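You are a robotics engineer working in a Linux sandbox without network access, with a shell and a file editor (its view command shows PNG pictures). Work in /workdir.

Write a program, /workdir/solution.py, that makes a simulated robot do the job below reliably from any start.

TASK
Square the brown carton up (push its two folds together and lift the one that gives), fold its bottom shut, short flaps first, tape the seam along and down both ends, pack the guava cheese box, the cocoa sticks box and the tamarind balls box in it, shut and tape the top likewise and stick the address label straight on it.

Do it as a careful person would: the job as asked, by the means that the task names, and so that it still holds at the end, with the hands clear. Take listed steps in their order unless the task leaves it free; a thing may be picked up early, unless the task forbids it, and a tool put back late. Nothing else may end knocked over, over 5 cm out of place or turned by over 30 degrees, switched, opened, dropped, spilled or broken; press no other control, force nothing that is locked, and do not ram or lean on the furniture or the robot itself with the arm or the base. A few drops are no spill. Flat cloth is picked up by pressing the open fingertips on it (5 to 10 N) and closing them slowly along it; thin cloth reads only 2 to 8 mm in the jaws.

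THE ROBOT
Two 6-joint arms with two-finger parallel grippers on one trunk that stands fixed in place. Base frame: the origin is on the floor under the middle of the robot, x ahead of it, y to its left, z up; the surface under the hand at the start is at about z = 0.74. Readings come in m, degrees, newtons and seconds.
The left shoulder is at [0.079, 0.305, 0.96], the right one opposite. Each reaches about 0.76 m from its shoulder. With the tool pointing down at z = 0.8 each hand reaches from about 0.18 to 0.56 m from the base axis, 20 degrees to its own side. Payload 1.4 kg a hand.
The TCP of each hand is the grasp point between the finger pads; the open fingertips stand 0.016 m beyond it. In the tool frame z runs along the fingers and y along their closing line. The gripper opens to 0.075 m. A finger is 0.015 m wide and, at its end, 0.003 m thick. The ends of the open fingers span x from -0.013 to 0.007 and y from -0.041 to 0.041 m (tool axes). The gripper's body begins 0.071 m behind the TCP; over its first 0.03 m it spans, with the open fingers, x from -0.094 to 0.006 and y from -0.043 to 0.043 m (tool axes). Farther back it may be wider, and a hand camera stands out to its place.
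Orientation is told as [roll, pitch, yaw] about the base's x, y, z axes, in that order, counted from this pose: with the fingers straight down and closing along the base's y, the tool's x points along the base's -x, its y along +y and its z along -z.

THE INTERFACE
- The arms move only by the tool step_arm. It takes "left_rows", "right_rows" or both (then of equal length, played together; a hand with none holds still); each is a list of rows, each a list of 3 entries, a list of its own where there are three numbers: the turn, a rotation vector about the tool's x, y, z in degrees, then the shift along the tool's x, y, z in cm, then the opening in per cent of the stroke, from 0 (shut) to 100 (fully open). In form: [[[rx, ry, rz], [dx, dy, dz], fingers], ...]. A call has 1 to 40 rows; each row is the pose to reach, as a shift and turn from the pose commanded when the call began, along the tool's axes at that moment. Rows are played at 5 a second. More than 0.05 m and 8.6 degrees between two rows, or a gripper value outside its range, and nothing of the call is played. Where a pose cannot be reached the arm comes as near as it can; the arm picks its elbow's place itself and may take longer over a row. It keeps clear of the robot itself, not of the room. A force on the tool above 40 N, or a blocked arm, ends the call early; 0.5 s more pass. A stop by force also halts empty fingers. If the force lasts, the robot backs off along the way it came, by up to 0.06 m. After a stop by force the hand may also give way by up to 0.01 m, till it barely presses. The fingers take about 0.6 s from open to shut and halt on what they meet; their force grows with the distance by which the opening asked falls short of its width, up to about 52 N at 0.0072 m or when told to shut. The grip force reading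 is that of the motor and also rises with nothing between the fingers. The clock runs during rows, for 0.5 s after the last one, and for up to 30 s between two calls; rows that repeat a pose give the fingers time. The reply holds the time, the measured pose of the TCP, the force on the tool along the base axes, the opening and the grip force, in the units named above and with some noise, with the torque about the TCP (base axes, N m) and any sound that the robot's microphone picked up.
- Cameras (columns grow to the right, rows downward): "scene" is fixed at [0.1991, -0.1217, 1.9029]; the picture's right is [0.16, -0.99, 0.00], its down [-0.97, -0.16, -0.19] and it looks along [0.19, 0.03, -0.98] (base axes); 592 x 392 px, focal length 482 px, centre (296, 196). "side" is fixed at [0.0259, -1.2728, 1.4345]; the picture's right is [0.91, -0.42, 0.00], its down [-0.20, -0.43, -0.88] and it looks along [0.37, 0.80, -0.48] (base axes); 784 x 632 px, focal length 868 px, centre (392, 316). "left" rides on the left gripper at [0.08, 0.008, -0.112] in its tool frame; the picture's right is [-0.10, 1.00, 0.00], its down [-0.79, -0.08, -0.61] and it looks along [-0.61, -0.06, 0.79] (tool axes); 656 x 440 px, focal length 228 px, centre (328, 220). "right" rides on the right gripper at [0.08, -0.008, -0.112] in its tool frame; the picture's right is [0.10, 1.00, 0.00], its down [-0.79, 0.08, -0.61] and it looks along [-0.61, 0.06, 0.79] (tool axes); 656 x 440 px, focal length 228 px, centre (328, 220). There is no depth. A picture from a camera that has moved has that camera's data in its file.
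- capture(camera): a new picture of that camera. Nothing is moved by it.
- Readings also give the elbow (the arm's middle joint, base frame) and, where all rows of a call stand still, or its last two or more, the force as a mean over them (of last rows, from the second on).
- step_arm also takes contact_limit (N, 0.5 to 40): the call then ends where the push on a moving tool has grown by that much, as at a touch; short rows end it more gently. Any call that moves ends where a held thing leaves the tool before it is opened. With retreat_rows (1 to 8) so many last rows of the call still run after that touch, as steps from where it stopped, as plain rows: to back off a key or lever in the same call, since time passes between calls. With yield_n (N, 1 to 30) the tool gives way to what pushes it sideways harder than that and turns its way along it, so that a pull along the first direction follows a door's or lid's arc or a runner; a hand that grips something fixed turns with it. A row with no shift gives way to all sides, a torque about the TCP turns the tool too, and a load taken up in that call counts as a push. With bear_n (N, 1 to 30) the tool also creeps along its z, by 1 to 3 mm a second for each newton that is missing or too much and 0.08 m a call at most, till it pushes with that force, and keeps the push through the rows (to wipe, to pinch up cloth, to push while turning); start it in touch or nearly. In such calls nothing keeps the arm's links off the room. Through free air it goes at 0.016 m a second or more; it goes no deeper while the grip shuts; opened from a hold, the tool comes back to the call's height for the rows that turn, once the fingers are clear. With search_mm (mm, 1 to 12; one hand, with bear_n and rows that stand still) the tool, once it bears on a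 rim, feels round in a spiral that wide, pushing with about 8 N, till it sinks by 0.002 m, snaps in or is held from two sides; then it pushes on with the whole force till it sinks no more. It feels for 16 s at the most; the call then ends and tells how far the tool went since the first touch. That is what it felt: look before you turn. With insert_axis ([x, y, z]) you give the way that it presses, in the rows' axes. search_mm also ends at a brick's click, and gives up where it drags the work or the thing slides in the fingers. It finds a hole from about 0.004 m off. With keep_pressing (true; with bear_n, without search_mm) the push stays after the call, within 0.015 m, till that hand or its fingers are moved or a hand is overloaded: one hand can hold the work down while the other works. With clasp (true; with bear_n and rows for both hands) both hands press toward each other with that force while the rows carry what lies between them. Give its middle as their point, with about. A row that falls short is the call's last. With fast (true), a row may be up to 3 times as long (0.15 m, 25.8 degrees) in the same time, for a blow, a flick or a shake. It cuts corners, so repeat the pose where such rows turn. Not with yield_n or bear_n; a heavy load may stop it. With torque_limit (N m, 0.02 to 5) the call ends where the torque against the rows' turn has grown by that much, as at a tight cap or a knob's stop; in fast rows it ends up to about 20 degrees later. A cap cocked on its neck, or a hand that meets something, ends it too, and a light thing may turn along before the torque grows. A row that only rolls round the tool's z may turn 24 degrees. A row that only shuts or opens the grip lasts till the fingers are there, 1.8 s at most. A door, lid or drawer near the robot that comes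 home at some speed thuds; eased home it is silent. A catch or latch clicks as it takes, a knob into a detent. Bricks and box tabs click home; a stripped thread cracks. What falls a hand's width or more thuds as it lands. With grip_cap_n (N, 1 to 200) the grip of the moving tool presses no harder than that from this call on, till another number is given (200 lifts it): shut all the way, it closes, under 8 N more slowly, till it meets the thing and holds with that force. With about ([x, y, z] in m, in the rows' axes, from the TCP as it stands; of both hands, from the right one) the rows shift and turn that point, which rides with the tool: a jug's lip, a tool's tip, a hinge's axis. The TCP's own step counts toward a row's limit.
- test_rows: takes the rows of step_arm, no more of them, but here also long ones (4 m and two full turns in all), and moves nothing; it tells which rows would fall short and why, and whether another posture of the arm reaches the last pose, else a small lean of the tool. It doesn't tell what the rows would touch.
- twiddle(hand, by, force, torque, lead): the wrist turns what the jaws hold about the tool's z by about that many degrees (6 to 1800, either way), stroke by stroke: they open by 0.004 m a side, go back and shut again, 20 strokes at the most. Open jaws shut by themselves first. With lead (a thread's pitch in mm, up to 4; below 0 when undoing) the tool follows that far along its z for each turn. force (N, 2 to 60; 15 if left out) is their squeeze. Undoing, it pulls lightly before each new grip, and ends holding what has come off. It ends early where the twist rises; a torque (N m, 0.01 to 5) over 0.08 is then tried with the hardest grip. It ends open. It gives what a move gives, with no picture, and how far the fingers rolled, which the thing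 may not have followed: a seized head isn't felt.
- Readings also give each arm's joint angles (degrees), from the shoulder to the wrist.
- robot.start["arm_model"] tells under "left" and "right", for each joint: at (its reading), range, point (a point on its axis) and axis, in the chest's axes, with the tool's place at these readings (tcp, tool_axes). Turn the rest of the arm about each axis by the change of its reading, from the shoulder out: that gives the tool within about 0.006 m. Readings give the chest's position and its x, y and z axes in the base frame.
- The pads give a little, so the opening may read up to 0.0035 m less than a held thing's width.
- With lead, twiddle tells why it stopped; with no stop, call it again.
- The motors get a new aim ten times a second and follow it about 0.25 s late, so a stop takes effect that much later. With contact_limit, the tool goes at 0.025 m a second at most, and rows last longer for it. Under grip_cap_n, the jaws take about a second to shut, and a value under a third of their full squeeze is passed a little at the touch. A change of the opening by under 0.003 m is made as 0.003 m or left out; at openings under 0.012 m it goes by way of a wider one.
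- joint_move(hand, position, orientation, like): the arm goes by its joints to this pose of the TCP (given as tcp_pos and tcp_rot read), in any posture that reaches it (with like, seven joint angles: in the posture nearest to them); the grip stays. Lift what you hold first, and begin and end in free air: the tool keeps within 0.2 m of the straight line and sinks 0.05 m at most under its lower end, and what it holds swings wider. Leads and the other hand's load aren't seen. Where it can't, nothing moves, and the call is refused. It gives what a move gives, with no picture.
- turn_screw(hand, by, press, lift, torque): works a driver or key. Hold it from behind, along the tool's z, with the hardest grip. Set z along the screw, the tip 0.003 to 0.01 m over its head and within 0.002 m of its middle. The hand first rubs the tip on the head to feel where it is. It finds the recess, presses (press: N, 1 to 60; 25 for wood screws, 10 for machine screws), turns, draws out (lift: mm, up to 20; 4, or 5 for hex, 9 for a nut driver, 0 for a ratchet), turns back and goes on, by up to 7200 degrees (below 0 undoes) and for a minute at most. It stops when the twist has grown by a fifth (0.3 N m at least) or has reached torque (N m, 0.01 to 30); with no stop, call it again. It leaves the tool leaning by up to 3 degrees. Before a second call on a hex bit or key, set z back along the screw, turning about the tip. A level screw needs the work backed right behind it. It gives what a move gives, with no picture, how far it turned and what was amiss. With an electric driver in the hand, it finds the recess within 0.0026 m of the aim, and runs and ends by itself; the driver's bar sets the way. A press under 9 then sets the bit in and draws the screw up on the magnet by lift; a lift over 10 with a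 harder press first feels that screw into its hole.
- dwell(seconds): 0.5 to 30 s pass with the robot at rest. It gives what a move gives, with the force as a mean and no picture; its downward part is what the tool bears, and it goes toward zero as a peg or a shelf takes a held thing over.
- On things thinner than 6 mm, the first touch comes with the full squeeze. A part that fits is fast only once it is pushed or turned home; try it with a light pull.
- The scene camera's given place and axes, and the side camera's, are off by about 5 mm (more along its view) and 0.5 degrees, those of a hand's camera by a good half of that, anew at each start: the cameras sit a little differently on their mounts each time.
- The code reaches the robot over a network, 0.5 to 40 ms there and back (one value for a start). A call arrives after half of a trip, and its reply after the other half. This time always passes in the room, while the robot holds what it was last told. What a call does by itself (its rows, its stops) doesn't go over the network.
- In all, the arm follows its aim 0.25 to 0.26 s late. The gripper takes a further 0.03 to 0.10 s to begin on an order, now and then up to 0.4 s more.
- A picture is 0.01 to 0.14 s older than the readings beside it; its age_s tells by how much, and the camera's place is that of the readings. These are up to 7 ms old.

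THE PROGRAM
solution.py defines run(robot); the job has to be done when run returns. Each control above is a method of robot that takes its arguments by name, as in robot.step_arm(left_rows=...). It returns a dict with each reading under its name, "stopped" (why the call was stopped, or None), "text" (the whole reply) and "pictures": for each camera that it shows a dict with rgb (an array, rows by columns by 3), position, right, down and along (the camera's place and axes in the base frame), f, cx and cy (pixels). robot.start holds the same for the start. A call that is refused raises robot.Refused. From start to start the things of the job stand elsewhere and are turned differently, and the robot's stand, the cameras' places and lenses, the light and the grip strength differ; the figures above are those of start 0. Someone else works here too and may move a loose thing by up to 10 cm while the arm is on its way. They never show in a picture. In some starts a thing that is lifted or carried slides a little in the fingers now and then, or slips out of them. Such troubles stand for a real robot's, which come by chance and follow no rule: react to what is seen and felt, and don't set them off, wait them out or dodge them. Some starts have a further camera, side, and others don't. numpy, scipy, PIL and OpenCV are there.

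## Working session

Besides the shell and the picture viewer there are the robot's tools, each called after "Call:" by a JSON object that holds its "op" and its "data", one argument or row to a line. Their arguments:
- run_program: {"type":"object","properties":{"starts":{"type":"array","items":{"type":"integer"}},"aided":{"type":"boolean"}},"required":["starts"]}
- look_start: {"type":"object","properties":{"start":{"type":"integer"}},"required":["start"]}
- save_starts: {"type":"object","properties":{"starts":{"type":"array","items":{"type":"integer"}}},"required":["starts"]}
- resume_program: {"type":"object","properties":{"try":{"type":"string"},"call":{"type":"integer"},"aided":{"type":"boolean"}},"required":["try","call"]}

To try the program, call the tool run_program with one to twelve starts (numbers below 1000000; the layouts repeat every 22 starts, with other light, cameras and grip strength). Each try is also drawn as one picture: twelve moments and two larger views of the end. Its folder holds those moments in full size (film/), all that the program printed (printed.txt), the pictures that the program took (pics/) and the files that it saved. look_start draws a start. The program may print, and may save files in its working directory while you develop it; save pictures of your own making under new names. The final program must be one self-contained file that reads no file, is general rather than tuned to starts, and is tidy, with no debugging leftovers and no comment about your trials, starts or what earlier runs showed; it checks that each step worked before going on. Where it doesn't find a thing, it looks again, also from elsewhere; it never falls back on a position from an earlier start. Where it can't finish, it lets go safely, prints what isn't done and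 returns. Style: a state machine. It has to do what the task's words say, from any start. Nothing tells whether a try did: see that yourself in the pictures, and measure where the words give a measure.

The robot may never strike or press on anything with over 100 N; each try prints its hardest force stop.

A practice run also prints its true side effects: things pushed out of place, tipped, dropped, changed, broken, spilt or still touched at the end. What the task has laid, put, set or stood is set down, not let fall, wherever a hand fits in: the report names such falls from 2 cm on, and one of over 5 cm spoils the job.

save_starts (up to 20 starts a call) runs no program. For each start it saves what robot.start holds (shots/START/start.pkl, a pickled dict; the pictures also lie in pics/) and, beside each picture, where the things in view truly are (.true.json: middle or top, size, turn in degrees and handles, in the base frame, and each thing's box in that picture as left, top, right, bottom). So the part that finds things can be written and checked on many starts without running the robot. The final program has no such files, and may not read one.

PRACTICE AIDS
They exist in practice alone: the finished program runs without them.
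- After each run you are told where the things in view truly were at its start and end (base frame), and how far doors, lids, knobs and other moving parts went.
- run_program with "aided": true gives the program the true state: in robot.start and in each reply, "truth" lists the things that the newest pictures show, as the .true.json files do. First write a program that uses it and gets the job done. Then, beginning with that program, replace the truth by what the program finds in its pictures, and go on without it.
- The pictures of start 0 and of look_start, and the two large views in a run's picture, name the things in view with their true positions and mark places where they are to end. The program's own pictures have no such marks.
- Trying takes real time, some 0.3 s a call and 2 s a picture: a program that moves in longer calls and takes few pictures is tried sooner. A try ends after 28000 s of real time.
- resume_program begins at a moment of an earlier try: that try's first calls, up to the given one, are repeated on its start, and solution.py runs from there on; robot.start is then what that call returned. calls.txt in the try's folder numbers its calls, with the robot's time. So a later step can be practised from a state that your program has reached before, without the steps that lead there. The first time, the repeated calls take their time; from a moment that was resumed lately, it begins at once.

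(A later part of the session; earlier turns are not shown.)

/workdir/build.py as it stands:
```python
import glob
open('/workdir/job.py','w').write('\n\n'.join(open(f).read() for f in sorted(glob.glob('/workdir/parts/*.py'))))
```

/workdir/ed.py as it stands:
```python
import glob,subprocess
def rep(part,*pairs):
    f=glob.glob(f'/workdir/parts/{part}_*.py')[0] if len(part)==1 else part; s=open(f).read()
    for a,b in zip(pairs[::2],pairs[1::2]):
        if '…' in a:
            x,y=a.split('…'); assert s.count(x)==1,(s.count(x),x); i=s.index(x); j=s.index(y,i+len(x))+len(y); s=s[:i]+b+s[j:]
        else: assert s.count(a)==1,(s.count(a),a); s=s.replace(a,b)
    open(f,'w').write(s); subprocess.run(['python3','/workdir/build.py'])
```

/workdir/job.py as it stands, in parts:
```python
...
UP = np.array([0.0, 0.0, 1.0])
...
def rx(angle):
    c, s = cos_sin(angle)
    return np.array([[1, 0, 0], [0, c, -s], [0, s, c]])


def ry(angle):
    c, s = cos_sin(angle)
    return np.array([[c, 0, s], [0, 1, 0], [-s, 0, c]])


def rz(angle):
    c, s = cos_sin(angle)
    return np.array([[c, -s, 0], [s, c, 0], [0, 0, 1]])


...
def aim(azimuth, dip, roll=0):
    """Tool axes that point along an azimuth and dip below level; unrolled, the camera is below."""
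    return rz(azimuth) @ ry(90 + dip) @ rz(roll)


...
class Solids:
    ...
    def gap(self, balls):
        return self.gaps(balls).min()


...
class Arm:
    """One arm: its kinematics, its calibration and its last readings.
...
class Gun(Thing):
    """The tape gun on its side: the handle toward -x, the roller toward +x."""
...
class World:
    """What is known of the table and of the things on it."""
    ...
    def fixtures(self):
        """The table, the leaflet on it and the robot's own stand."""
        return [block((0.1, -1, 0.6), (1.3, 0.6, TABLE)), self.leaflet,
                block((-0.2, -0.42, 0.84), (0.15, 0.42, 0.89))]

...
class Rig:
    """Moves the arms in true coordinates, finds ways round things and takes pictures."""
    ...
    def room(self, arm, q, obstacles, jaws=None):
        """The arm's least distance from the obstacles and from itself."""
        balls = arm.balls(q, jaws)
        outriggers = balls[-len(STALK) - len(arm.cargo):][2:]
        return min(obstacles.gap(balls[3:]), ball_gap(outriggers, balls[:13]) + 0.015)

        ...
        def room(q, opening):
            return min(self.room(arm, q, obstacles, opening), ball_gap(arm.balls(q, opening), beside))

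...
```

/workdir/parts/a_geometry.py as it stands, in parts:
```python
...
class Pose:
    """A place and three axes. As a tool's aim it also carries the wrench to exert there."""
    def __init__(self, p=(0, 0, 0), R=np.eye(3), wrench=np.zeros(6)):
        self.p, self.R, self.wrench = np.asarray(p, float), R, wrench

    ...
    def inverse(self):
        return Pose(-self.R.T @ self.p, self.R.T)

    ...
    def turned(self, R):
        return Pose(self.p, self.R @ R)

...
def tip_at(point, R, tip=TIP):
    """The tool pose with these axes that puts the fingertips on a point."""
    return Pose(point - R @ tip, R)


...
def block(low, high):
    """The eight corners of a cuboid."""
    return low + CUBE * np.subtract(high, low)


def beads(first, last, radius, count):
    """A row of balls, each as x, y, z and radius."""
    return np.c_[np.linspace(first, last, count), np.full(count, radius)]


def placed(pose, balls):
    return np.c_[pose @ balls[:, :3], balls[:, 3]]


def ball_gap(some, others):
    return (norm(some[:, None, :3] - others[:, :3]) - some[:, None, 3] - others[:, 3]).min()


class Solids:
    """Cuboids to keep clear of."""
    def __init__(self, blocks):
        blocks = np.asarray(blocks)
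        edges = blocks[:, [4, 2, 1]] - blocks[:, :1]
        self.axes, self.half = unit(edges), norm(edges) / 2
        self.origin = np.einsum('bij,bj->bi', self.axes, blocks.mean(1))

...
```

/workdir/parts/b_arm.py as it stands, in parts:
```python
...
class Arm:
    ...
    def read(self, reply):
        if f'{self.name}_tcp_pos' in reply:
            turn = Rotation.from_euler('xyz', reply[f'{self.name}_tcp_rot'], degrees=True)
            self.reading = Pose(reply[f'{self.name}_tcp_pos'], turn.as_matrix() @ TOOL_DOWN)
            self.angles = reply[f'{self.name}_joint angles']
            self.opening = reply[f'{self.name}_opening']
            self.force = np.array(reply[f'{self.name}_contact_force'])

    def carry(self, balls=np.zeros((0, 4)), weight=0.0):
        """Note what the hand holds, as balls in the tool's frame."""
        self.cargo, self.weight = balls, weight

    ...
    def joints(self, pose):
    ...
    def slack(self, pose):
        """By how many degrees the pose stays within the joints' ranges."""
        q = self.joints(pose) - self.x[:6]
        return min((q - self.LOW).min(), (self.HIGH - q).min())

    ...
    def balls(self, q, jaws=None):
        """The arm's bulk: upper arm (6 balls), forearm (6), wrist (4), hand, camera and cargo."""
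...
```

```bash
cd /workdir; cat > tmp/f2.py <<'E'
import sys; sys.path.insert(0,'/workdir')
from dev import *
w=World(); O=Solids([w.fixtures()[0],w.fixtures()[2]]); A=Arm('left'),Arm('right')
def ok(a,P): return a.slack(P)>5 and Rig.room(None,a,a.joints(P),O,0.06)>0.01
for X,Y in((0.43,-0.16),(0.40,-0.16),(0.43,-0.11),(0.40,-0.11),(0.37,-0.16)):
  for yaw in(-85,-90,-95,-100):
    out=[]
    for a,beta in((A[0],50),(A[0],60),(A[1],38),(A[1],44),(A[1],50)):
          M=Pose((X,Y,0.815),rz(yaw))
          good=[phi for phi in range(-100,61,5) if ok(a,M.turned(rx(-phi))@tip_at(np.array([-a.side*0.1086,0,0]),aim(90-90*a.side,90-beta,180)))]
          runs=np.split(good,np.nonzero(np.diff(good)>5)[0]+1); r=max(runs,key=len)
          out.append(f'{r[0]:4d}..{r[-1]:3d}' if len(r) else '    -    ')
    print(X,Y,yaw,' '.join(out))
E
python3 tmp/f2.py
```

```text
0.43 -0.16 -85  -65..-55     -      -75.. 15  -80.. 15  -85.. 10
0.43 -0.16 -90  -70..-50     -      -75.. 20  -75.. 20  -80.. 20
0.43 -0.16 -95  -70..-35  -75..-75  -70.. 25  -70.. 25  -75.. 25
0.43 -0.16 -100  -75.. 30  -30..-15  -65.. 30  -65.. 35  -70.. 35
0.4 -0.16 -85  -60..-60     -      -75.. 20  -80.. 20  -85.. 15
0.4 -0.16 -90  -65..-50     -      -70.. 25  -75.. 25  -80.. 25
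0.4 -0.16 -95  -65..-40     -      -65.. 30  -70.. 30  -75.. 30
0.4 -0.16 -100  -70..-10  -30..-25  -60.. 35  -65.. 35  -70.. 40
0.43 -0.11 -85  -60..-50     -      -75.. 20  -75.. 20  -80.. 20
0.43 -0.11 -90  -65..-35     -      -70.. 25  -70.. 25  -75.. 25
0.43 -0.11 -95  -70.. 40  -30.. -5  -65.. 30  -65.. 35  -70.. 35
0.43 -0.11 -100  -75.. 30  -30.. 30  -60.. 35  -60.. 40  -65.. 40
0.4 -0.11 -85  -55..-50     -      -70.. 25  -75.. 25  -75.. 25
0.4 -0.11 -90  -60..-40     -      -65.. 30  -70.. 30  -70.. 30
0.4 -0.11 -95  -65.. -5  -30..-20  -60.. 35  -65.. 40  -65.. 40
0.4 -0.11 -100  -70.. 35  -30.. 30  -55.. 40  -60.. 45  -60.. 45
0.37 -0.16 -85     -         -      -75.. 25  -80.. 25  -80.. 25
0.37 -0.16 -90  -60..-55     -      -70.. 30  -75.. 30  -80.. 30
0.37 -0.16 -95  -60..-45     -      -60.. 35  -70.. 35  -75.. 35
0.37 -0.16 -100  -65..-25  -30..-30  -55.. 40  -60.. 40  -65.. 45
```

```bash
cd /workdir; python3 - <<'E'
from ed import rep
rep('c',"    RADIUS = 0.012\n","""    RADIUS = 0.012
    WEIGHT = 3.5
    BALLS = np.vstack([beads((-0.14, -0.017, MIDDLE), (-0.03, -0.017, MIDDLE), 0.019, 5),
                       beads((0.1, -0.03, MIDDLE), (0.135, -0.046, MIDDLE), 0.022, 2)])
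""","""        super().__init__('tape gun',""","""        self.balls = np.vstack([self.BALLS] + [(*(self.HUB + rz(60 * k) @ (0.029, 0, self.MIDDLE)), 0.028)
                                               for k in range(6)])
        super().__init__('tape gun',""")
E
cat > tmp/f3.py <<'E'
import sys; sys.path.insert(0,'/workdir')
from dev import *
L,R=Arm('left'),Arm('right'); w=World()
H=Pose((-0.04,-0.017,0.024),np.diag([1.,-1,-1])); R.carry(placed(H.inverse(),w.gun.balls),3.5); print(w.gun.balls.mean(0))
def gun_at(M,x,z,psi):
    G=M.R@np.column_stack([(1,0,0),UP,(0,-1,0)])@rz(-psi)
    return Pose(M@(x,0,z)-G@Gun.ROLLER,G)@H
for z in(0.912,0.845):
 for X,Y,yaw in((0.435,-0.16,-85),(0.435,-0.16,-95),(0.435,-0.12,-95)):
  M=Pose((X,Y,z),rz(yaw)); O=Solids([w.fixtures()[0],w.fixtures()[2],Pose((0.58,0,0.74),ry(20))@block((0,-.4,0),(.1,.03,.31))]); C=Solids([M@block((-.11,-.075,-.17),(.11,.075,0))])
  S={psi:np.vstack([R.balls(R.joints(gun_at(M,-0.122,zz,psi)),0.02) for zz in((0.014,-0.02,-0.05) if psi<40 else (-0.05,))]) for psi in(15,25,48)}
  res=[]
  for x,y,az,el,roll in itertools.product((-0.06,-0.03,0,0.03),(-0.03,0,0.03),range(-80,10,15),(30,40,50,60,70),(-90,-45,0,45,90)):
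    P=tip_at(M@(x,y,0),aim(az,el,roll))
    if L.slack(P)<8: continue
    q=L.joints(P); B=L.balls(q,0.03)
    if Rig.room(None,L,q,O,0.03)<0.005 or C.gap(B[-6:])<0.01: continue
    res.append(([round(ball_gap(B,s)*1000) for s in S.values()],x,y,az,el,roll))
  print(z,X,Y,yaw)
  for r in sorted(res,key=lambda r:-min(r[0][0],r[0][2]))[:3]+[r for r in sorted(res,key=lambda r:-min(r[0][0],r[0][2])) if r[2]==0 and r[5]==0][:2]: print('   ',r)
E
python3 tmp/f3.py
```

```text
[ 0.003 -0.009  0.029  0.024]
0.912 0.435 -0.16 -85
    ([-7, -25, -14], -0.06, -0.03, -50, 70, 90)
    ([-5, -12, -14], -0.06, -0.03, -35, 60, 45)
    ([8, -4, -15], -0.06, -0.03, -20, 60, 0)
    ([-10, -30, -19], -0.06, 0, -65, 60, 0)
    ([-1, -9, -19], -0.06, 0, -5, 50, 0)
0.912 0.435 -0.16 -95
    ([0, -13, -5], -0.06, -0.03, -35, 60, 0)
    ([1, -14, -7], -0.06, 0, -65, 70, 90)
    ([-6, -16, -7], -0.06, 0, -50, 60, 45)
    ([-2, -16, -14], -0.06, 0, -20, 60, 0)
    ([-3, -17, -16], -0.06, 0, -35, 50, 0)
0.912 0.435 -0.12 -95
    ([18, 6, 4], -0.03, -0.03, -80, 60, 0)
    ([24, 2, 1], -0.03, 0, -50, 60, 0)
    ([18, -3, 1], 0, 0, -65, 50, 0)
    ([24, 2, 1], -0.03, 0, -50, 60, 0)
    ([18, -3, 1], 0, 0, -65, 50, 0)
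0.845 0.435 -0.16 -85
    ([10, 0, 6], 0, -0.03, -50, 60, -45)
    ([11, 4, 5], -0.03, -0.03, -65, 60, 0)
    ([12, 3, 4], 0, 0, -65, 50, 0)
    ([12, 3, 4], 0, 0, -65, 50, 0)
    ([8, -5, 3], -0.03, 0, -35, 60, 0)
0.845 0.435 -0.16 -95
    ([4, -6, 3], -0.03, -0.03, -80, 60, 0)
    ([1, -10, 2], -0.03, -0.03, -50, 70, -45)
    ([4, -7, 0], -0.03, 0, -65, 60, 0)
    ([4, -7, 0], -0.03, 0, -65, 60, 0)
    ([-1, -11, -2], -0.03, 0, -50, 60, 0)
0.845 0.435 -0.12 -95
    ([30, 11, 15], 0, -0.03, -80, 60, -45)
    ([26, 6, 13], 0.03, 0, -65, 60, -90)
    ([29, 12, 12], 0, 0, -65, 60, -45)
    ([18, -1, 2], 0, 0, -65, 50, 0)
    ([21, 1, 2], 0, 0, -65, 60, 0)
```

```bash
cd /workdir; python3 - <<'E'
s=open('tmp/f3.py').read()
s=s[:s.index('for z in(0.912')]+'''
n=len(R.cargo)
for X,Y,yaw in((0.435,-0.13,-85),(0.435,-0.13,-95),(0.42,-0.13,-90),(0.435,-0.10,-90),(0.42,-0.10,-90)):
 for z in(0.912,0.845):
  M=Pose((X,Y,z),rz(yaw)); O=Solids([w.fixtures()[0],w.fixtures()[2],Pose((0.58,0,0.74),ry(20))@block((0,-.4,0),(.1,.03,.31))]); C=Solids([M@block((-.11,-.075,-.17),(.11,.075,0))])
  S=[[R.balls(R.joints(gun_at(M,-0.12,zz,psi)),0.02) for zz,psi in l] for l in(((0.014,14),(-0.02,14),(-0.05,14)),((-0.05,26),(-0.05,37),(-0.05,48)))]
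  S=[np.vstack([b[-n:] for b in S[0]]),np.vstack([b[-n:] for b in S[1]]),np.vstack([b[:-n] for b in S[0]+S[1]])]
  res=[]
  for x,y,az,el,roll in itertools.product((-0.06,-0.03,0,0.03),(-0.03,0,0.03),range(-100,10,12),(40,48,56,64,72),(-90,-45,0,45)):
    P=tip_at(M@(x,y,0),aim(az,el,roll))
    if L.slack(P)<8: continue
    q=L.joints(P); B=L.balls(q,0.03)
    if Rig.room(None,L,q,O,0.03)<0.005 or C.gap(B[-6:])<0.01: continue
    res.append(([round(ball_gap(B,s)*1000) for s in S],x,y,az,el,roll))
  res.sort(key=lambda r:-min(r[0])); print(z,X,Y,yaw,res[:2],[r for r in res if r[2]==0 and r[5]==0][:1])
'''
open('tmp/f3.py','w').write(s)
E
python3 tmp/f3.py
```

```text
[ 0.003 -0.009  0.029  0.024]
0.912 0.435 -0.13 -85 [([27, 0, -2], -0.06, -0.03, -4, 56, 0), ([32, 8, -3], -0.06, -0.03, -28, 64, 45)] [([20, -7, -9], -0.06, 0, 8, 48, 0)]
0.845 0.435 -0.13 -85 [([54, 19, 17], 0, -0.03, -40, 64, -45), ([41, 15, 13], -0.03, -0.03, -100, 72, 45)] [([46, 21, 11], 0, 0, -52, 56, 0)]
0.912 0.435 -0.13 -95 [([41, 9, 1], -0.03, -0.03, -64, 64, 0), ([32, 2, -1], -0.03, 0, -40, 56, 0)] [([32, 2, -1], -0.03, 0, -40, 56, 0)]
0.845 0.435 -0.13 -95 [([42, 11, 14], 0, -0.03, -76, 56, -45), ([43, 11, 14], 0, 0, -100, 56, 45)] [([28, 5, 12], -0.03, 0, -64, 64, 0)]
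0.912 0.42 -0.13 -90 [([6, 6, 0], -0.06, -0.03, -52, 64, 45), ([20, 9, 0], -0.06, -0.03, -40, 72, 45)] [([37, 17, -2], -0.03, 0, -16, 56, 0)]
0.845 0.42 -0.13 -90 [([53, 22, 15], 0, -0.03, -64, 64, -45), ([52, 30, 15], 0.03, -0.03, -76, 48, -45)] [([29, 17, 14], 0, 0, -64, 56, 0)]
0.912 0.435 -0.1 -90 [([41, 17, 11], -0.03, -0.03, -40, 64, 0), ([44, 24, 7], -0.03, -0.03, -28, 64, 0)] [([33, 7, 8], -0.03, 0, -28, 56, 0)]
0.845 0.435 -0.1 -90 [([53, 22, 24], 0, -0.03, -64, 64, -45), ([50, 27, 21], 0.03, 0, -64, 48, -45)] [([29, 17, 19], 0, 0, -64, 56, 0)]
0.912 0.42 -0.1 -90 [([41, 17, 12], -0.03, -0.03, -40, 64, 0), ([44, 24, 9], -0.03, -0.03, -28, 64, 0)] [([33, 7, 8], -0.03, 0, -28, 56, 0)]
0.845 0.42 -0.1 -90 [([50, 27, 24], 0.03, 0, -64, 48, -45), ([53, 30, 24], 0.03, 0.03, -52, 48, -45)] [([29, 17, 19], 0, 0, -64, 56, 0)]
```

```bash
cd /workdir && ls && wc -l parts/*.py && cat build.py ed.py && cat solution.py
```

```text
L
__pycache__
body.py
build.py
crop.py
dev.py
dry.py
ed.py
exp.py
feas.py
job.py
kin.py
layout.py
map.py
mont.py
parts
pics
rig.py
runs
shots
solution.py
start0
tmp
vis.py
  156 parts/a_geometry.py
  140 parts/b_arm.py
  146 parts/c_things.py
  224 parts/d_vision.py
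  114 parts/e_world.py
  177 parts/f_rig.py
  957 total
import glob
open('/workdir/job.py','w').write('\n\n'.join(open(f).read() for f in sorted(glob.glob('/workdir/parts/*.py'))))
import glob,subprocess
def rep(part,*pairs):
    f=glob.glob(f'/workdir/parts/{part}_*.py')[0] if len(part)==1 else part; s=open(f).read()
    for a,b in zip(pairs[::2],pairs[1::2]):
        if '…' in a:
            x,y=a.split('…'); assert s.count(x)==1,(s.count(x),x); i=s.index(x); j=s.index(y,i+len(x))+len(y); s=s[:i]+b+s[j:]
        else: assert s.count(a)==1,(s.count(a),a); s=s.replace(a,b)
    open(f,'w').write(s); subprocess.run(['python3','/workdir/build.py'])
import sys
sys.path.insert(0,'/workdir')
def run(robot):
    import exp, traceback
    try:
        exp.run(robot)
    except Exception:
        exp.log(''.join(traceback.format_exc(limit=3).splitlines(True)[3:]))
```

```bash
cd /workdir && cat parts/a_geometry.py parts/b_arm.py parts/c_things.py
```

```text
"""Make up a brown carton, pack three boxes in it, tape it shut and label it.

The job is a state machine (class Job). Things are found by fitting their outlines to the
pictures; the same fit calibrates the arms and the cameras. Lengths are in metres, angles in
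degrees and forces in newtons.
"""
import heapq
import itertools
import math

import cv2
import numpy as np
from scipy.spatial.transform import Rotation

TABLE = 0.74
UP = np.array([0.0, 0.0, 1.0])
TIP = np.array([0.0, 0.0, 0.016])
TOOL_DOWN = np.diag([-1.0, 1.0, -1.0])


class Trouble(Exception):
    """A step did not work; it may be tried again."""


# ------------------------------------------------------------------------------ geometry

def cos_sin(angle):
    return math.cos(math.radians(angle)), math.sin(math.radians(angle))


def rx(angle):
    c, s = cos_sin(angle)
    return np.array([[1, 0, 0], [0, c, -s], [0, s, c]])


def ry(angle):
    c, s = cos_sin(angle)
    return np.array([[c, 0, s], [0, 1, 0], [-s, 0, c]])


def rz(angle):
    c, s = cos_sin(angle)
    return np.array([[c, -s, 0], [s, c, 0], [0, 0, 1]])


def norm(vectors):
    return np.linalg.norm(vectors, axis=-1)


def unit(vectors):
    return np.asarray(vectors) / norm(vectors)[..., None]


def heading(vector):
    return math.degrees(math.atan2(vector[1], vector[0]))


def nearest(angle, wanted, period=180):
    """The angle, changed by whole periods to lie nearest to the wanted one."""
    return (angle - wanted + period / 2) % period - period / 2 + wanted


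def aim(azimuth, dip, roll=0):
    """Tool axes that point along an azimuth and dip below level; unrolled, the camera is below."""
    return rz(azimuth) @ ry(90 + dip) @ rz(roll)


class Pose:
    """A place and three axes. As a tool's aim it also carries the wrench to exert there."""

    def __init__(self, p=(0, 0, 0), R=np.eye(3), wrench=np.zeros(6)):
        self.p, self.R, self.wrench = np.asarray(p, float), R, wrench

    def __matmul__(self, other):
        if isinstance(other, Pose):
            return Pose(self.p + self.R @ other.p, self.R @ other.R)
        return np.asarray(other, float) @ self.R.T + self.p

    @property
    def yaw(self):
        return heading(self.R[:, 0])

    def inverse(self):
        return Pose(-self.R.T @ self.p, self.R.T)

    def moved(self, shift):
        return Pose(self.p + shift, self.R)

    def raised(self, height):
        return self.moved(height * UP)

    def backed(self, distance):
        return self.moved(-distance * self.R[:, 2])

    def turned(self, R):
        return Pose(self.p, self.R @ R)

    def pressing(self, force, at=TIP):
        return Pose(self.p, self.R, np.r_[force, np.cross(self.R @ at, force)])

    def turn_to(self, other):
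        return Rotation.from_matrix(self.R.T @ other.R).as_rotvec(degrees=True)

    def toward(self, other, share):
        return Pose(self.p + (other.p - self.p) * share,
                    self.R @ rotation(self.turn_to(other) * share),
                    self.wrench + (other.wrench - self.wrench) * share)


def rotation(vector):
    return cv2.Rodrigues(np.radians(vector))[0]


def tip_at(point, R, tip=TIP):
    """The tool pose with these axes that puts the fingertips on a point."""
    return Pose(point - R @ tip, R)


CUBE = np.array(list(itertools.product((0.0, 1.0), repeat=3)))


def block(low, high):
    """The eight corners of a cuboid."""
    return low + CUBE * np.subtract(high, low)


def beads(first, last, radius, count):
    """A row of balls, each as x, y, z and radius."""
    return np.c_[np.linspace(first, last, count), np.full(count, radius)]


def placed(pose, balls):
    return np.c_[pose @ balls[:, :3], balls[:, 3]]


def ball_gap(some, others):
    return (norm(some[:, None, :3] - others[:, :3]) - some[:, None, 3] - others[:, 3]).min()


class Solids:
    """Cuboids to keep clear of."""

    def __init__(self, blocks):
        blocks = np.asarray(blocks)
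        edges = blocks[:, [4, 2, 1]] - blocks[:, :1]
        self.axes, self.half = unit(edges), norm(edges) / 2
        self.origin = np.einsum('bij,bj->bi', self.axes, blocks.mean(1))

    def gaps(self, balls):
        local = (balls[:, :3] @ self.axes.reshape(-1, 3).T).reshape(len(balls), -1, 3)
        beyond = np.abs(local - self.origin) - self.half
        distance = norm(np.maximum(beyond, 0)) + np.minimum(beyond.max(2), 0)
        return distance.min(1) - balls[:, 3]

    def gap(self, balls):
        return self.gaps(balls).min()
# ------------------------------------------------------------------------------ the arms

FULL_OPENING = 0.075
FINGER = np.vstack([[(0, .002, .012, .004), (-.002, .003, 0, .007), (-.004, .005, -.016, .009),
                     (-.024, .005, -.018, .008)],
                    beads((-.006, .011, -.036), (-.04, .011, -.038), .012, 3),
                    beads((-.005, .014, -.056), (-.084, .014, -.058), .012, 4)])
PALM = np.vstack([beads((-.008, y, -.08), (-.08, y, -.08), .014, 4) for y in (-.03, 0, .03)]
                 + [beads((-.044, 0, -.11), (-.044, 0, -.175), .033, 3), [(-.08, 0, -.1, .018)]])
STALK = np.vstack([beads((0, 0, -.126), (.06, 0, -.123), .009, 5), [(.088, 0, -.122, .021)]])


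class Arm:
    """One arm: its kinematics, its calibration and its last readings.

    Joints are yaw, shoulder, elbow, wrist pitch, wrist swing and roll. The calibration x holds
    the six joints' offsets, the shift and the tilt of the arm's foot, and the shift and the turn
    of the camera on its mount.
    """

    UPPER, FORE, WRIST, HAND, OFFSET, BEND = 0.264, 0.2522, 0.074, 0.1663, 0.0439, 13.76
    LOW = np.array([-148.0, -88, 24, -88, -88, -118])
    HIGH = np.array([148.0, 118, 175, 88, 88, 118])
    SERVO_GIVE = np.array([0.72, 0.72, 0.72, 5.5, 5.5, 5.5])
    GEAR_GIVE = np.array([0.04, 0.04, 0.04, 0.4, 0.4, 0.4])
    GEAR_PLAY = np.array([0, 0, 0, 0.12, 0.12, 0.12])
    LINK_WEIGHTS = np.array([13.7, 9.8, 4.4, 3.9, 5.9])

    def __init__(self, name):
        self.name = name
        self.side = 1 if name == 'left' else -1
        self.base = np.array([0.06, 0.3 * self.side, 0.96])
        self.x = np.zeros(17)
        self.sigma = np.array([0.4, 0.4, 0.4, 0.8, 1.2, 3.0] + [0.003] * 3 + [0.3, 0.8]
                              + [0.0025] * 3 + [0.25] * 3)
        self.trim = np.zeros(6)
        self.jaws = FULL_OPENING
        self.cargo, self.weight = np.zeros((0, 4)), 0.0
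        self.reading = self.angles = self.opening = self.force = None
        self.goal = self.sent = None
        self.in_step = False

    def read(self, reply):
        if f'{self.name}_tcp_pos' in reply:
            turn = Rotation.from_euler('xyz', reply[f'{self.name}_tcp_rot'], degrees=True)
            self.reading = Pose(reply[f'{self.name}_tcp_pos'], turn.as_matrix() @ TOOL_DOWN)
            self.angles = reply[f'{self.name}_joint angles']
            self.opening = reply[f'{self.name}_opening']
            self.force = np.array(reply[f'{self.name}_contact_force'])

    def carry(self, balls=np.zeros((0, 4)), weight=0.0):
        """Note what the hand holds, as balls in the tool's frame."""
        self.cargo, self.weight = balls, weight

    def bearing(self, point):
        return heading(point - self.base)

    def joints(self, pose):
        wrist = pose @ (-self.OFFSET, 0, -self.HAND) - self.base
        yaw = heading(wrist)
        R = rz(-yaw) @ pose.R
        pitch = nearest(heading((R[2, 2], R[0, 2])), 120, 360)
        swing = math.degrees(math.asin(np.clip(R[1, 2], -1, 1)))
        roll = heading((ry(pitch) @ rx(-swing)).T @ R[:, 0])
        c, s = cos_sin(pitch)
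        out, up = math.hypot(*wrist[:2]) - 0.02 - self.WRIST * s, wrist[2] - self.WRIST * c
        stretch = (out ** 2 + up ** 2 - self.UPPER ** 2 - self.FORE ** 2) / (2 * self.UPPER * self.FORE)
        bend = math.degrees(math.acos(np.clip(stretch, -1, 1)))
        c, s = cos_sin(bend)
        shoulder = heading((up, out)) - heading((self.UPPER + self.FORE * c, self.FORE * s))
        elbow = bend + self.BEND
        return np.array([yaw, shoulder, elbow, pitch - shoulder - elbow, swing, roll])

    def slack(self, pose):
        """By how many degrees the pose stays within the joints' ranges."""
        q = self.joints(pose) - self.x[:6]
        return min((q - self.LOW).min(), (self.HIGH - q).min())

    def chain(self, q):
        """The places of shoulder, elbow and both wrist joints, the wrist's axes and the tool."""
        plane = rz(q[0])
        wrist_axes = plane @ ry(q[1] + q[2] + q[3])
        shoulder = self.base + 0.02 * plane[:, 0]
        elbow = shoulder + self.UPPER * plane @ ry(q[1])[:, 2]
        wrist = elbow + self.FORE * plane @ ry(q[1] + q[2] - self.BEND)[:, 2]
        knuckle = wrist + self.WRIST * wrist_axes[:, 2]
        R = wrist_axes @ rx(-q[4]) @ rz(q[5])
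        tool = Pose(knuckle + R @ (self.OFFSET, 0, self.HAND), R)
        return shoulder, elbow, wrist, knuckle, wrist_axes, tool

    def tool(self, q):
        return self.chain(q)[-1]

    def torques(self, q, wrench):
        """The joint torques that bear the links, and those that bear the cargo and the wrench."""
        shoulder, elbow, wrist, knuckle, wrist_axes, tool = self.chain(q)
        axes = np.array([UP] + [wrist_axes[:, 1]] * 3 + [-wrist_axes[:, 0], tool.R[:, 2]])
        pivots = np.array([self.base, shoulder, elbow, wrist, knuckle, knuckle])
        middles = np.array([(shoulder + elbow) / 2, (elbow + wrist) / 2, (wrist + knuckle) / 2,
                            knuckle + 0.02 * axes[5], knuckle + 0.08 * axes[5]])
        rise = np.cross(axes[:, None], middles - pivots[:, None])[..., 2]
        loads = np.cross(axes, tool.p - pivots) @ wrench[:3] + axes @ wrench[3:]
        if self.weight:
            loads += self.weight * np.cross(axes, tool @ self.cargo[:, :3].mean(0) - pivots)[:, 2]
        return np.triu(rise, -1) @ self.LINK_WEIGHTS, loads

    def misreading(self, q, wrench):
        """True joint angles less read ones."""
        torque = sum(self.torques(q, wrench))
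        return self.x[:6] - self.GEAR_GIVE * torque - self.GEAR_PLAY * np.tanh(torque / 0.05)

    @property
    def footing(self):
        """What takes a pose of the arm as drawn to that of the arm as mounted."""
        return Pose(self.base + self.x[6:9], rx(self.x[9]) @ ry(self.x[10])) @ Pose(-self.base)

    def order(self, pose):
        """The pose to command so that the tool truly comes to this one and exerts its wrench."""
        q = self.joints(self.footing.inverse() @ pose)
        give = self.SERVO_GIVE * self.torques(q, pose.wrench)[1]
        return self.tool(q - self.misreading(q, pose.wrench) + give + self.trim)

    @property
    def pose(self):
        """Where the tool truly is."""
        q = self.joints(self.reading)
        return self.footing @ self.tool(q + self.misreading(q, self.goal.wrench))

    def balls(self, q, jaws=None):
        """The arm's bulk: upper arm (6 balls), forearm (6), wrist (4), hand, camera and cargo."""
        shoulder, elbow, wrist, knuckle, wrist_axes, tool = self.chain(q)
        finger = FINGER + (0, (self.jaws if jaws is None else jaws) / 2, 0, 0)
        hand = np.vstack([PALM, finger, finger * (1, -1, 1, 1), STALK, self.cargo])
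        hump = elbow - 0.06 * rz(q[0]) @ ry(q[1] + q[2])[:, 0]
        motor = -wrist_axes[:, 0]
        return np.vstack([beads(shoulder, elbow, 0.045, 6),
                          beads(hump, (5 * wrist + hump) / 6, 0.053, 6),
                          beads(wrist, (wrist + knuckle) / 2, 0.04, 2),
                          beads(knuckle + 0.045 * motor, knuckle + 0.072 * motor, 0.035, 2),
                          placed(tool, hand)])
# ------------------------------------------------------------------------------ the things

class Thing:
    """A thing on the table, made of cuboids. x begins with its place and yaw."""

    period = 180

    def __init__(self, name, colours, parts=None):
        self.name, self.colours, self.parts = name, colours, parts
        self.x = np.zeros(3)
        self.sigma = np.array([0.03, 0.03, 15.0])
        self.on_table = False

    @property
    def pose(self):
        return Pose((self.x[0], self.x[1], TABLE), rz(self.x[2]))

    def put(self, pose):
        self.x[:3] = *pose.p[:2], pose.yaw

    def shape(self):
        return self.parts

    def blocks(self):
        return self.pose @ self.shape()

    def bulk(self):
        """The cuboids that the arms keep clear of."""
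        return self.blocks()


class Box(Thing):
    def __init__(self, name, colours, size, weight=0.0):
        length, width, height = self.size = size
        self.weight = weight
        corners = block((-length / 2, -width / 2, 0), (length / 2, width / 2, height))
        super().__init__(name, colours, corners[None])


class Gun(Thing):
    """The tape gun on its side: the handle toward -x, the roller toward +x."""

    period = 360
    MIDDLE = 0.029
    HUB = np.array([0.038, 0.0075, 0])
    ROLLER = np.array([0.1415, -0.0505, MIDDLE])
    RADIUS = 0.012
    WEIGHT = 3.5
    BALLS = np.vstack([beads((-0.14, -0.017, MIDDLE), (-0.03, -0.017, MIDDLE), 0.019, 5),
                       beads((0.1, -0.03, MIDDLE), (0.135, -0.046, MIDDLE), 0.022, 2)])

    def __init__(self):
        handle = block((-0.153, -0.027, 0.013), (-0.02, -0.008, 0.045))
        slat = block((-0.054, -0.0107, 0.004), (0.054, 0.0107, 0.054))
        roll = [Pose(self.HUB, rz(22.5 * k)) @ slat for k in range(8)]
        self.balls = np.vstack([self.BALLS] + [(*(self.HUB + rz(60 * k) @ (0.029, 0, self.MIDDLE)), 0.028)
                                               for k in range(6)])
        super().__init__('tape gun', {'red': 1, 'orange': 1, 'pink': 0.8, 'card': 0.8},
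                         np.array([handle] + roll))

    def bulk(self):
        head = block((0.08, -0.063, 0), (0.154, 0, 0.056))
        return self.pose @ np.array([head, self.parts[0], *self.parts[1::2]])


class Label(Thing):
    """The white part of the label on its feeder; its free end lies toward -x."""

    LENGTH, HEIGHT = 0.09, 0.075

    def __init__(self):
        sheet = block((-0.045, -0.03, self.HEIGHT - 0.0002), (0.033, 0.03, self.HEIGHT + 0.0002))
        super().__init__('address label', {'white': 1}, sheet[None])


class Carton(Thing):
    """The carton, lying on its front wall or standing, with its seam along x.

    x holds the place and the yaw, the angle between the front and the left wall, and the angles
    by which the four upper and the four lower flaps are folded in. Of a lying carton, the upper
    flaps are those toward -y.
    """

    LENGTH, WIDTH, HEIGHT, FLAP, CARD = 0.21, 0.14, 0.101, 0.0713, 0.0036
    LEFT, FRONT, RIGHT, BACK = range(4)

    def __init__(self):
        super().__init__('brown carton', {'card': 1, 'orange': 0.8})
        self.x = np.r_[0, 0, 0, 2.0, np.zeros(8)]
        self.sigma = np.r_[self.sigma, np.zeros(9)]
        self.lying = True

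    @property
    def corner(self):
        return self.x[3]

    @property
    def upper(self):
        return self.x[4:8]

    @property
    def lower(self):
        return self.x[8:]

    def stance(self):
        """The frame in the middle of the four walls, seen from the carton's place on the table."""
        if self.lying:
            return Pose((0, 0, self.CARD + self.WIDTH / 2 * cos_sin(self.corner)[1]), rx(90))
        legs = self.FLAP * np.cos(np.radians(self.lower[1::2])).max()
        return Pose((0, 0, self.HEIGHT / 2 + max(legs, self.CARD)))

    @property
    def middle(self):
        return self.pose @ self.stance()

    @property
    def rim(self):
        return self.middle @ Pose(self.HEIGHT / 2 * UP)

    def wall(self, k):
        """A wall's frame (x inward, z along the tube) in the middle's, and its half sizes."""
        c, s = cos_sin(self.corner)
        sign = 1 if k in (self.RIGHT, self.BACK) else -1
        if k % 2:
            frame = Pose(sign * self.WIDTH / 2 * np.array([c, s, 0]), rz(90 * k))
            halves = self.LENGTH / 2, self.HEIGHT / 2
        else:
            frame = Pose((sign * self.LENGTH / 2, 0, 0), rz(90 * k + self.corner - 90))
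            halves = self.WIDTH / 2, self.HEIGHT / 2 - self.CARD
        return frame @ Pose((-self.CARD / 2, 0, 0)), *halves

    def flap(self, k, angle):
        """The frame of an upper flap at an angle: on its hinge, x inward, z toward its edge."""
        frame, _, height = self.wall(k)
        return self.middle @ frame @ Pose(height * UP, ry(angle))

    def shape(self):
        stance, half, parts = self.stance(), self.CARD / 2, []
        for k in range(4):
            frame, width, height = self.wall(k)
            frame = stance @ frame
            flap = block((-half, 0.002 - width, 0), (half, width - 0.002, self.FLAP))
            parts += [frame @ block((-half, -width - half, -height), (half, width + half, height)),
                      frame @ Pose(height * UP, ry(self.upper[k])) @ flap,
                      frame @ Pose(-height * UP, ry(180 - self.lower[k])) @ flap]
        return np.array(parts)
```

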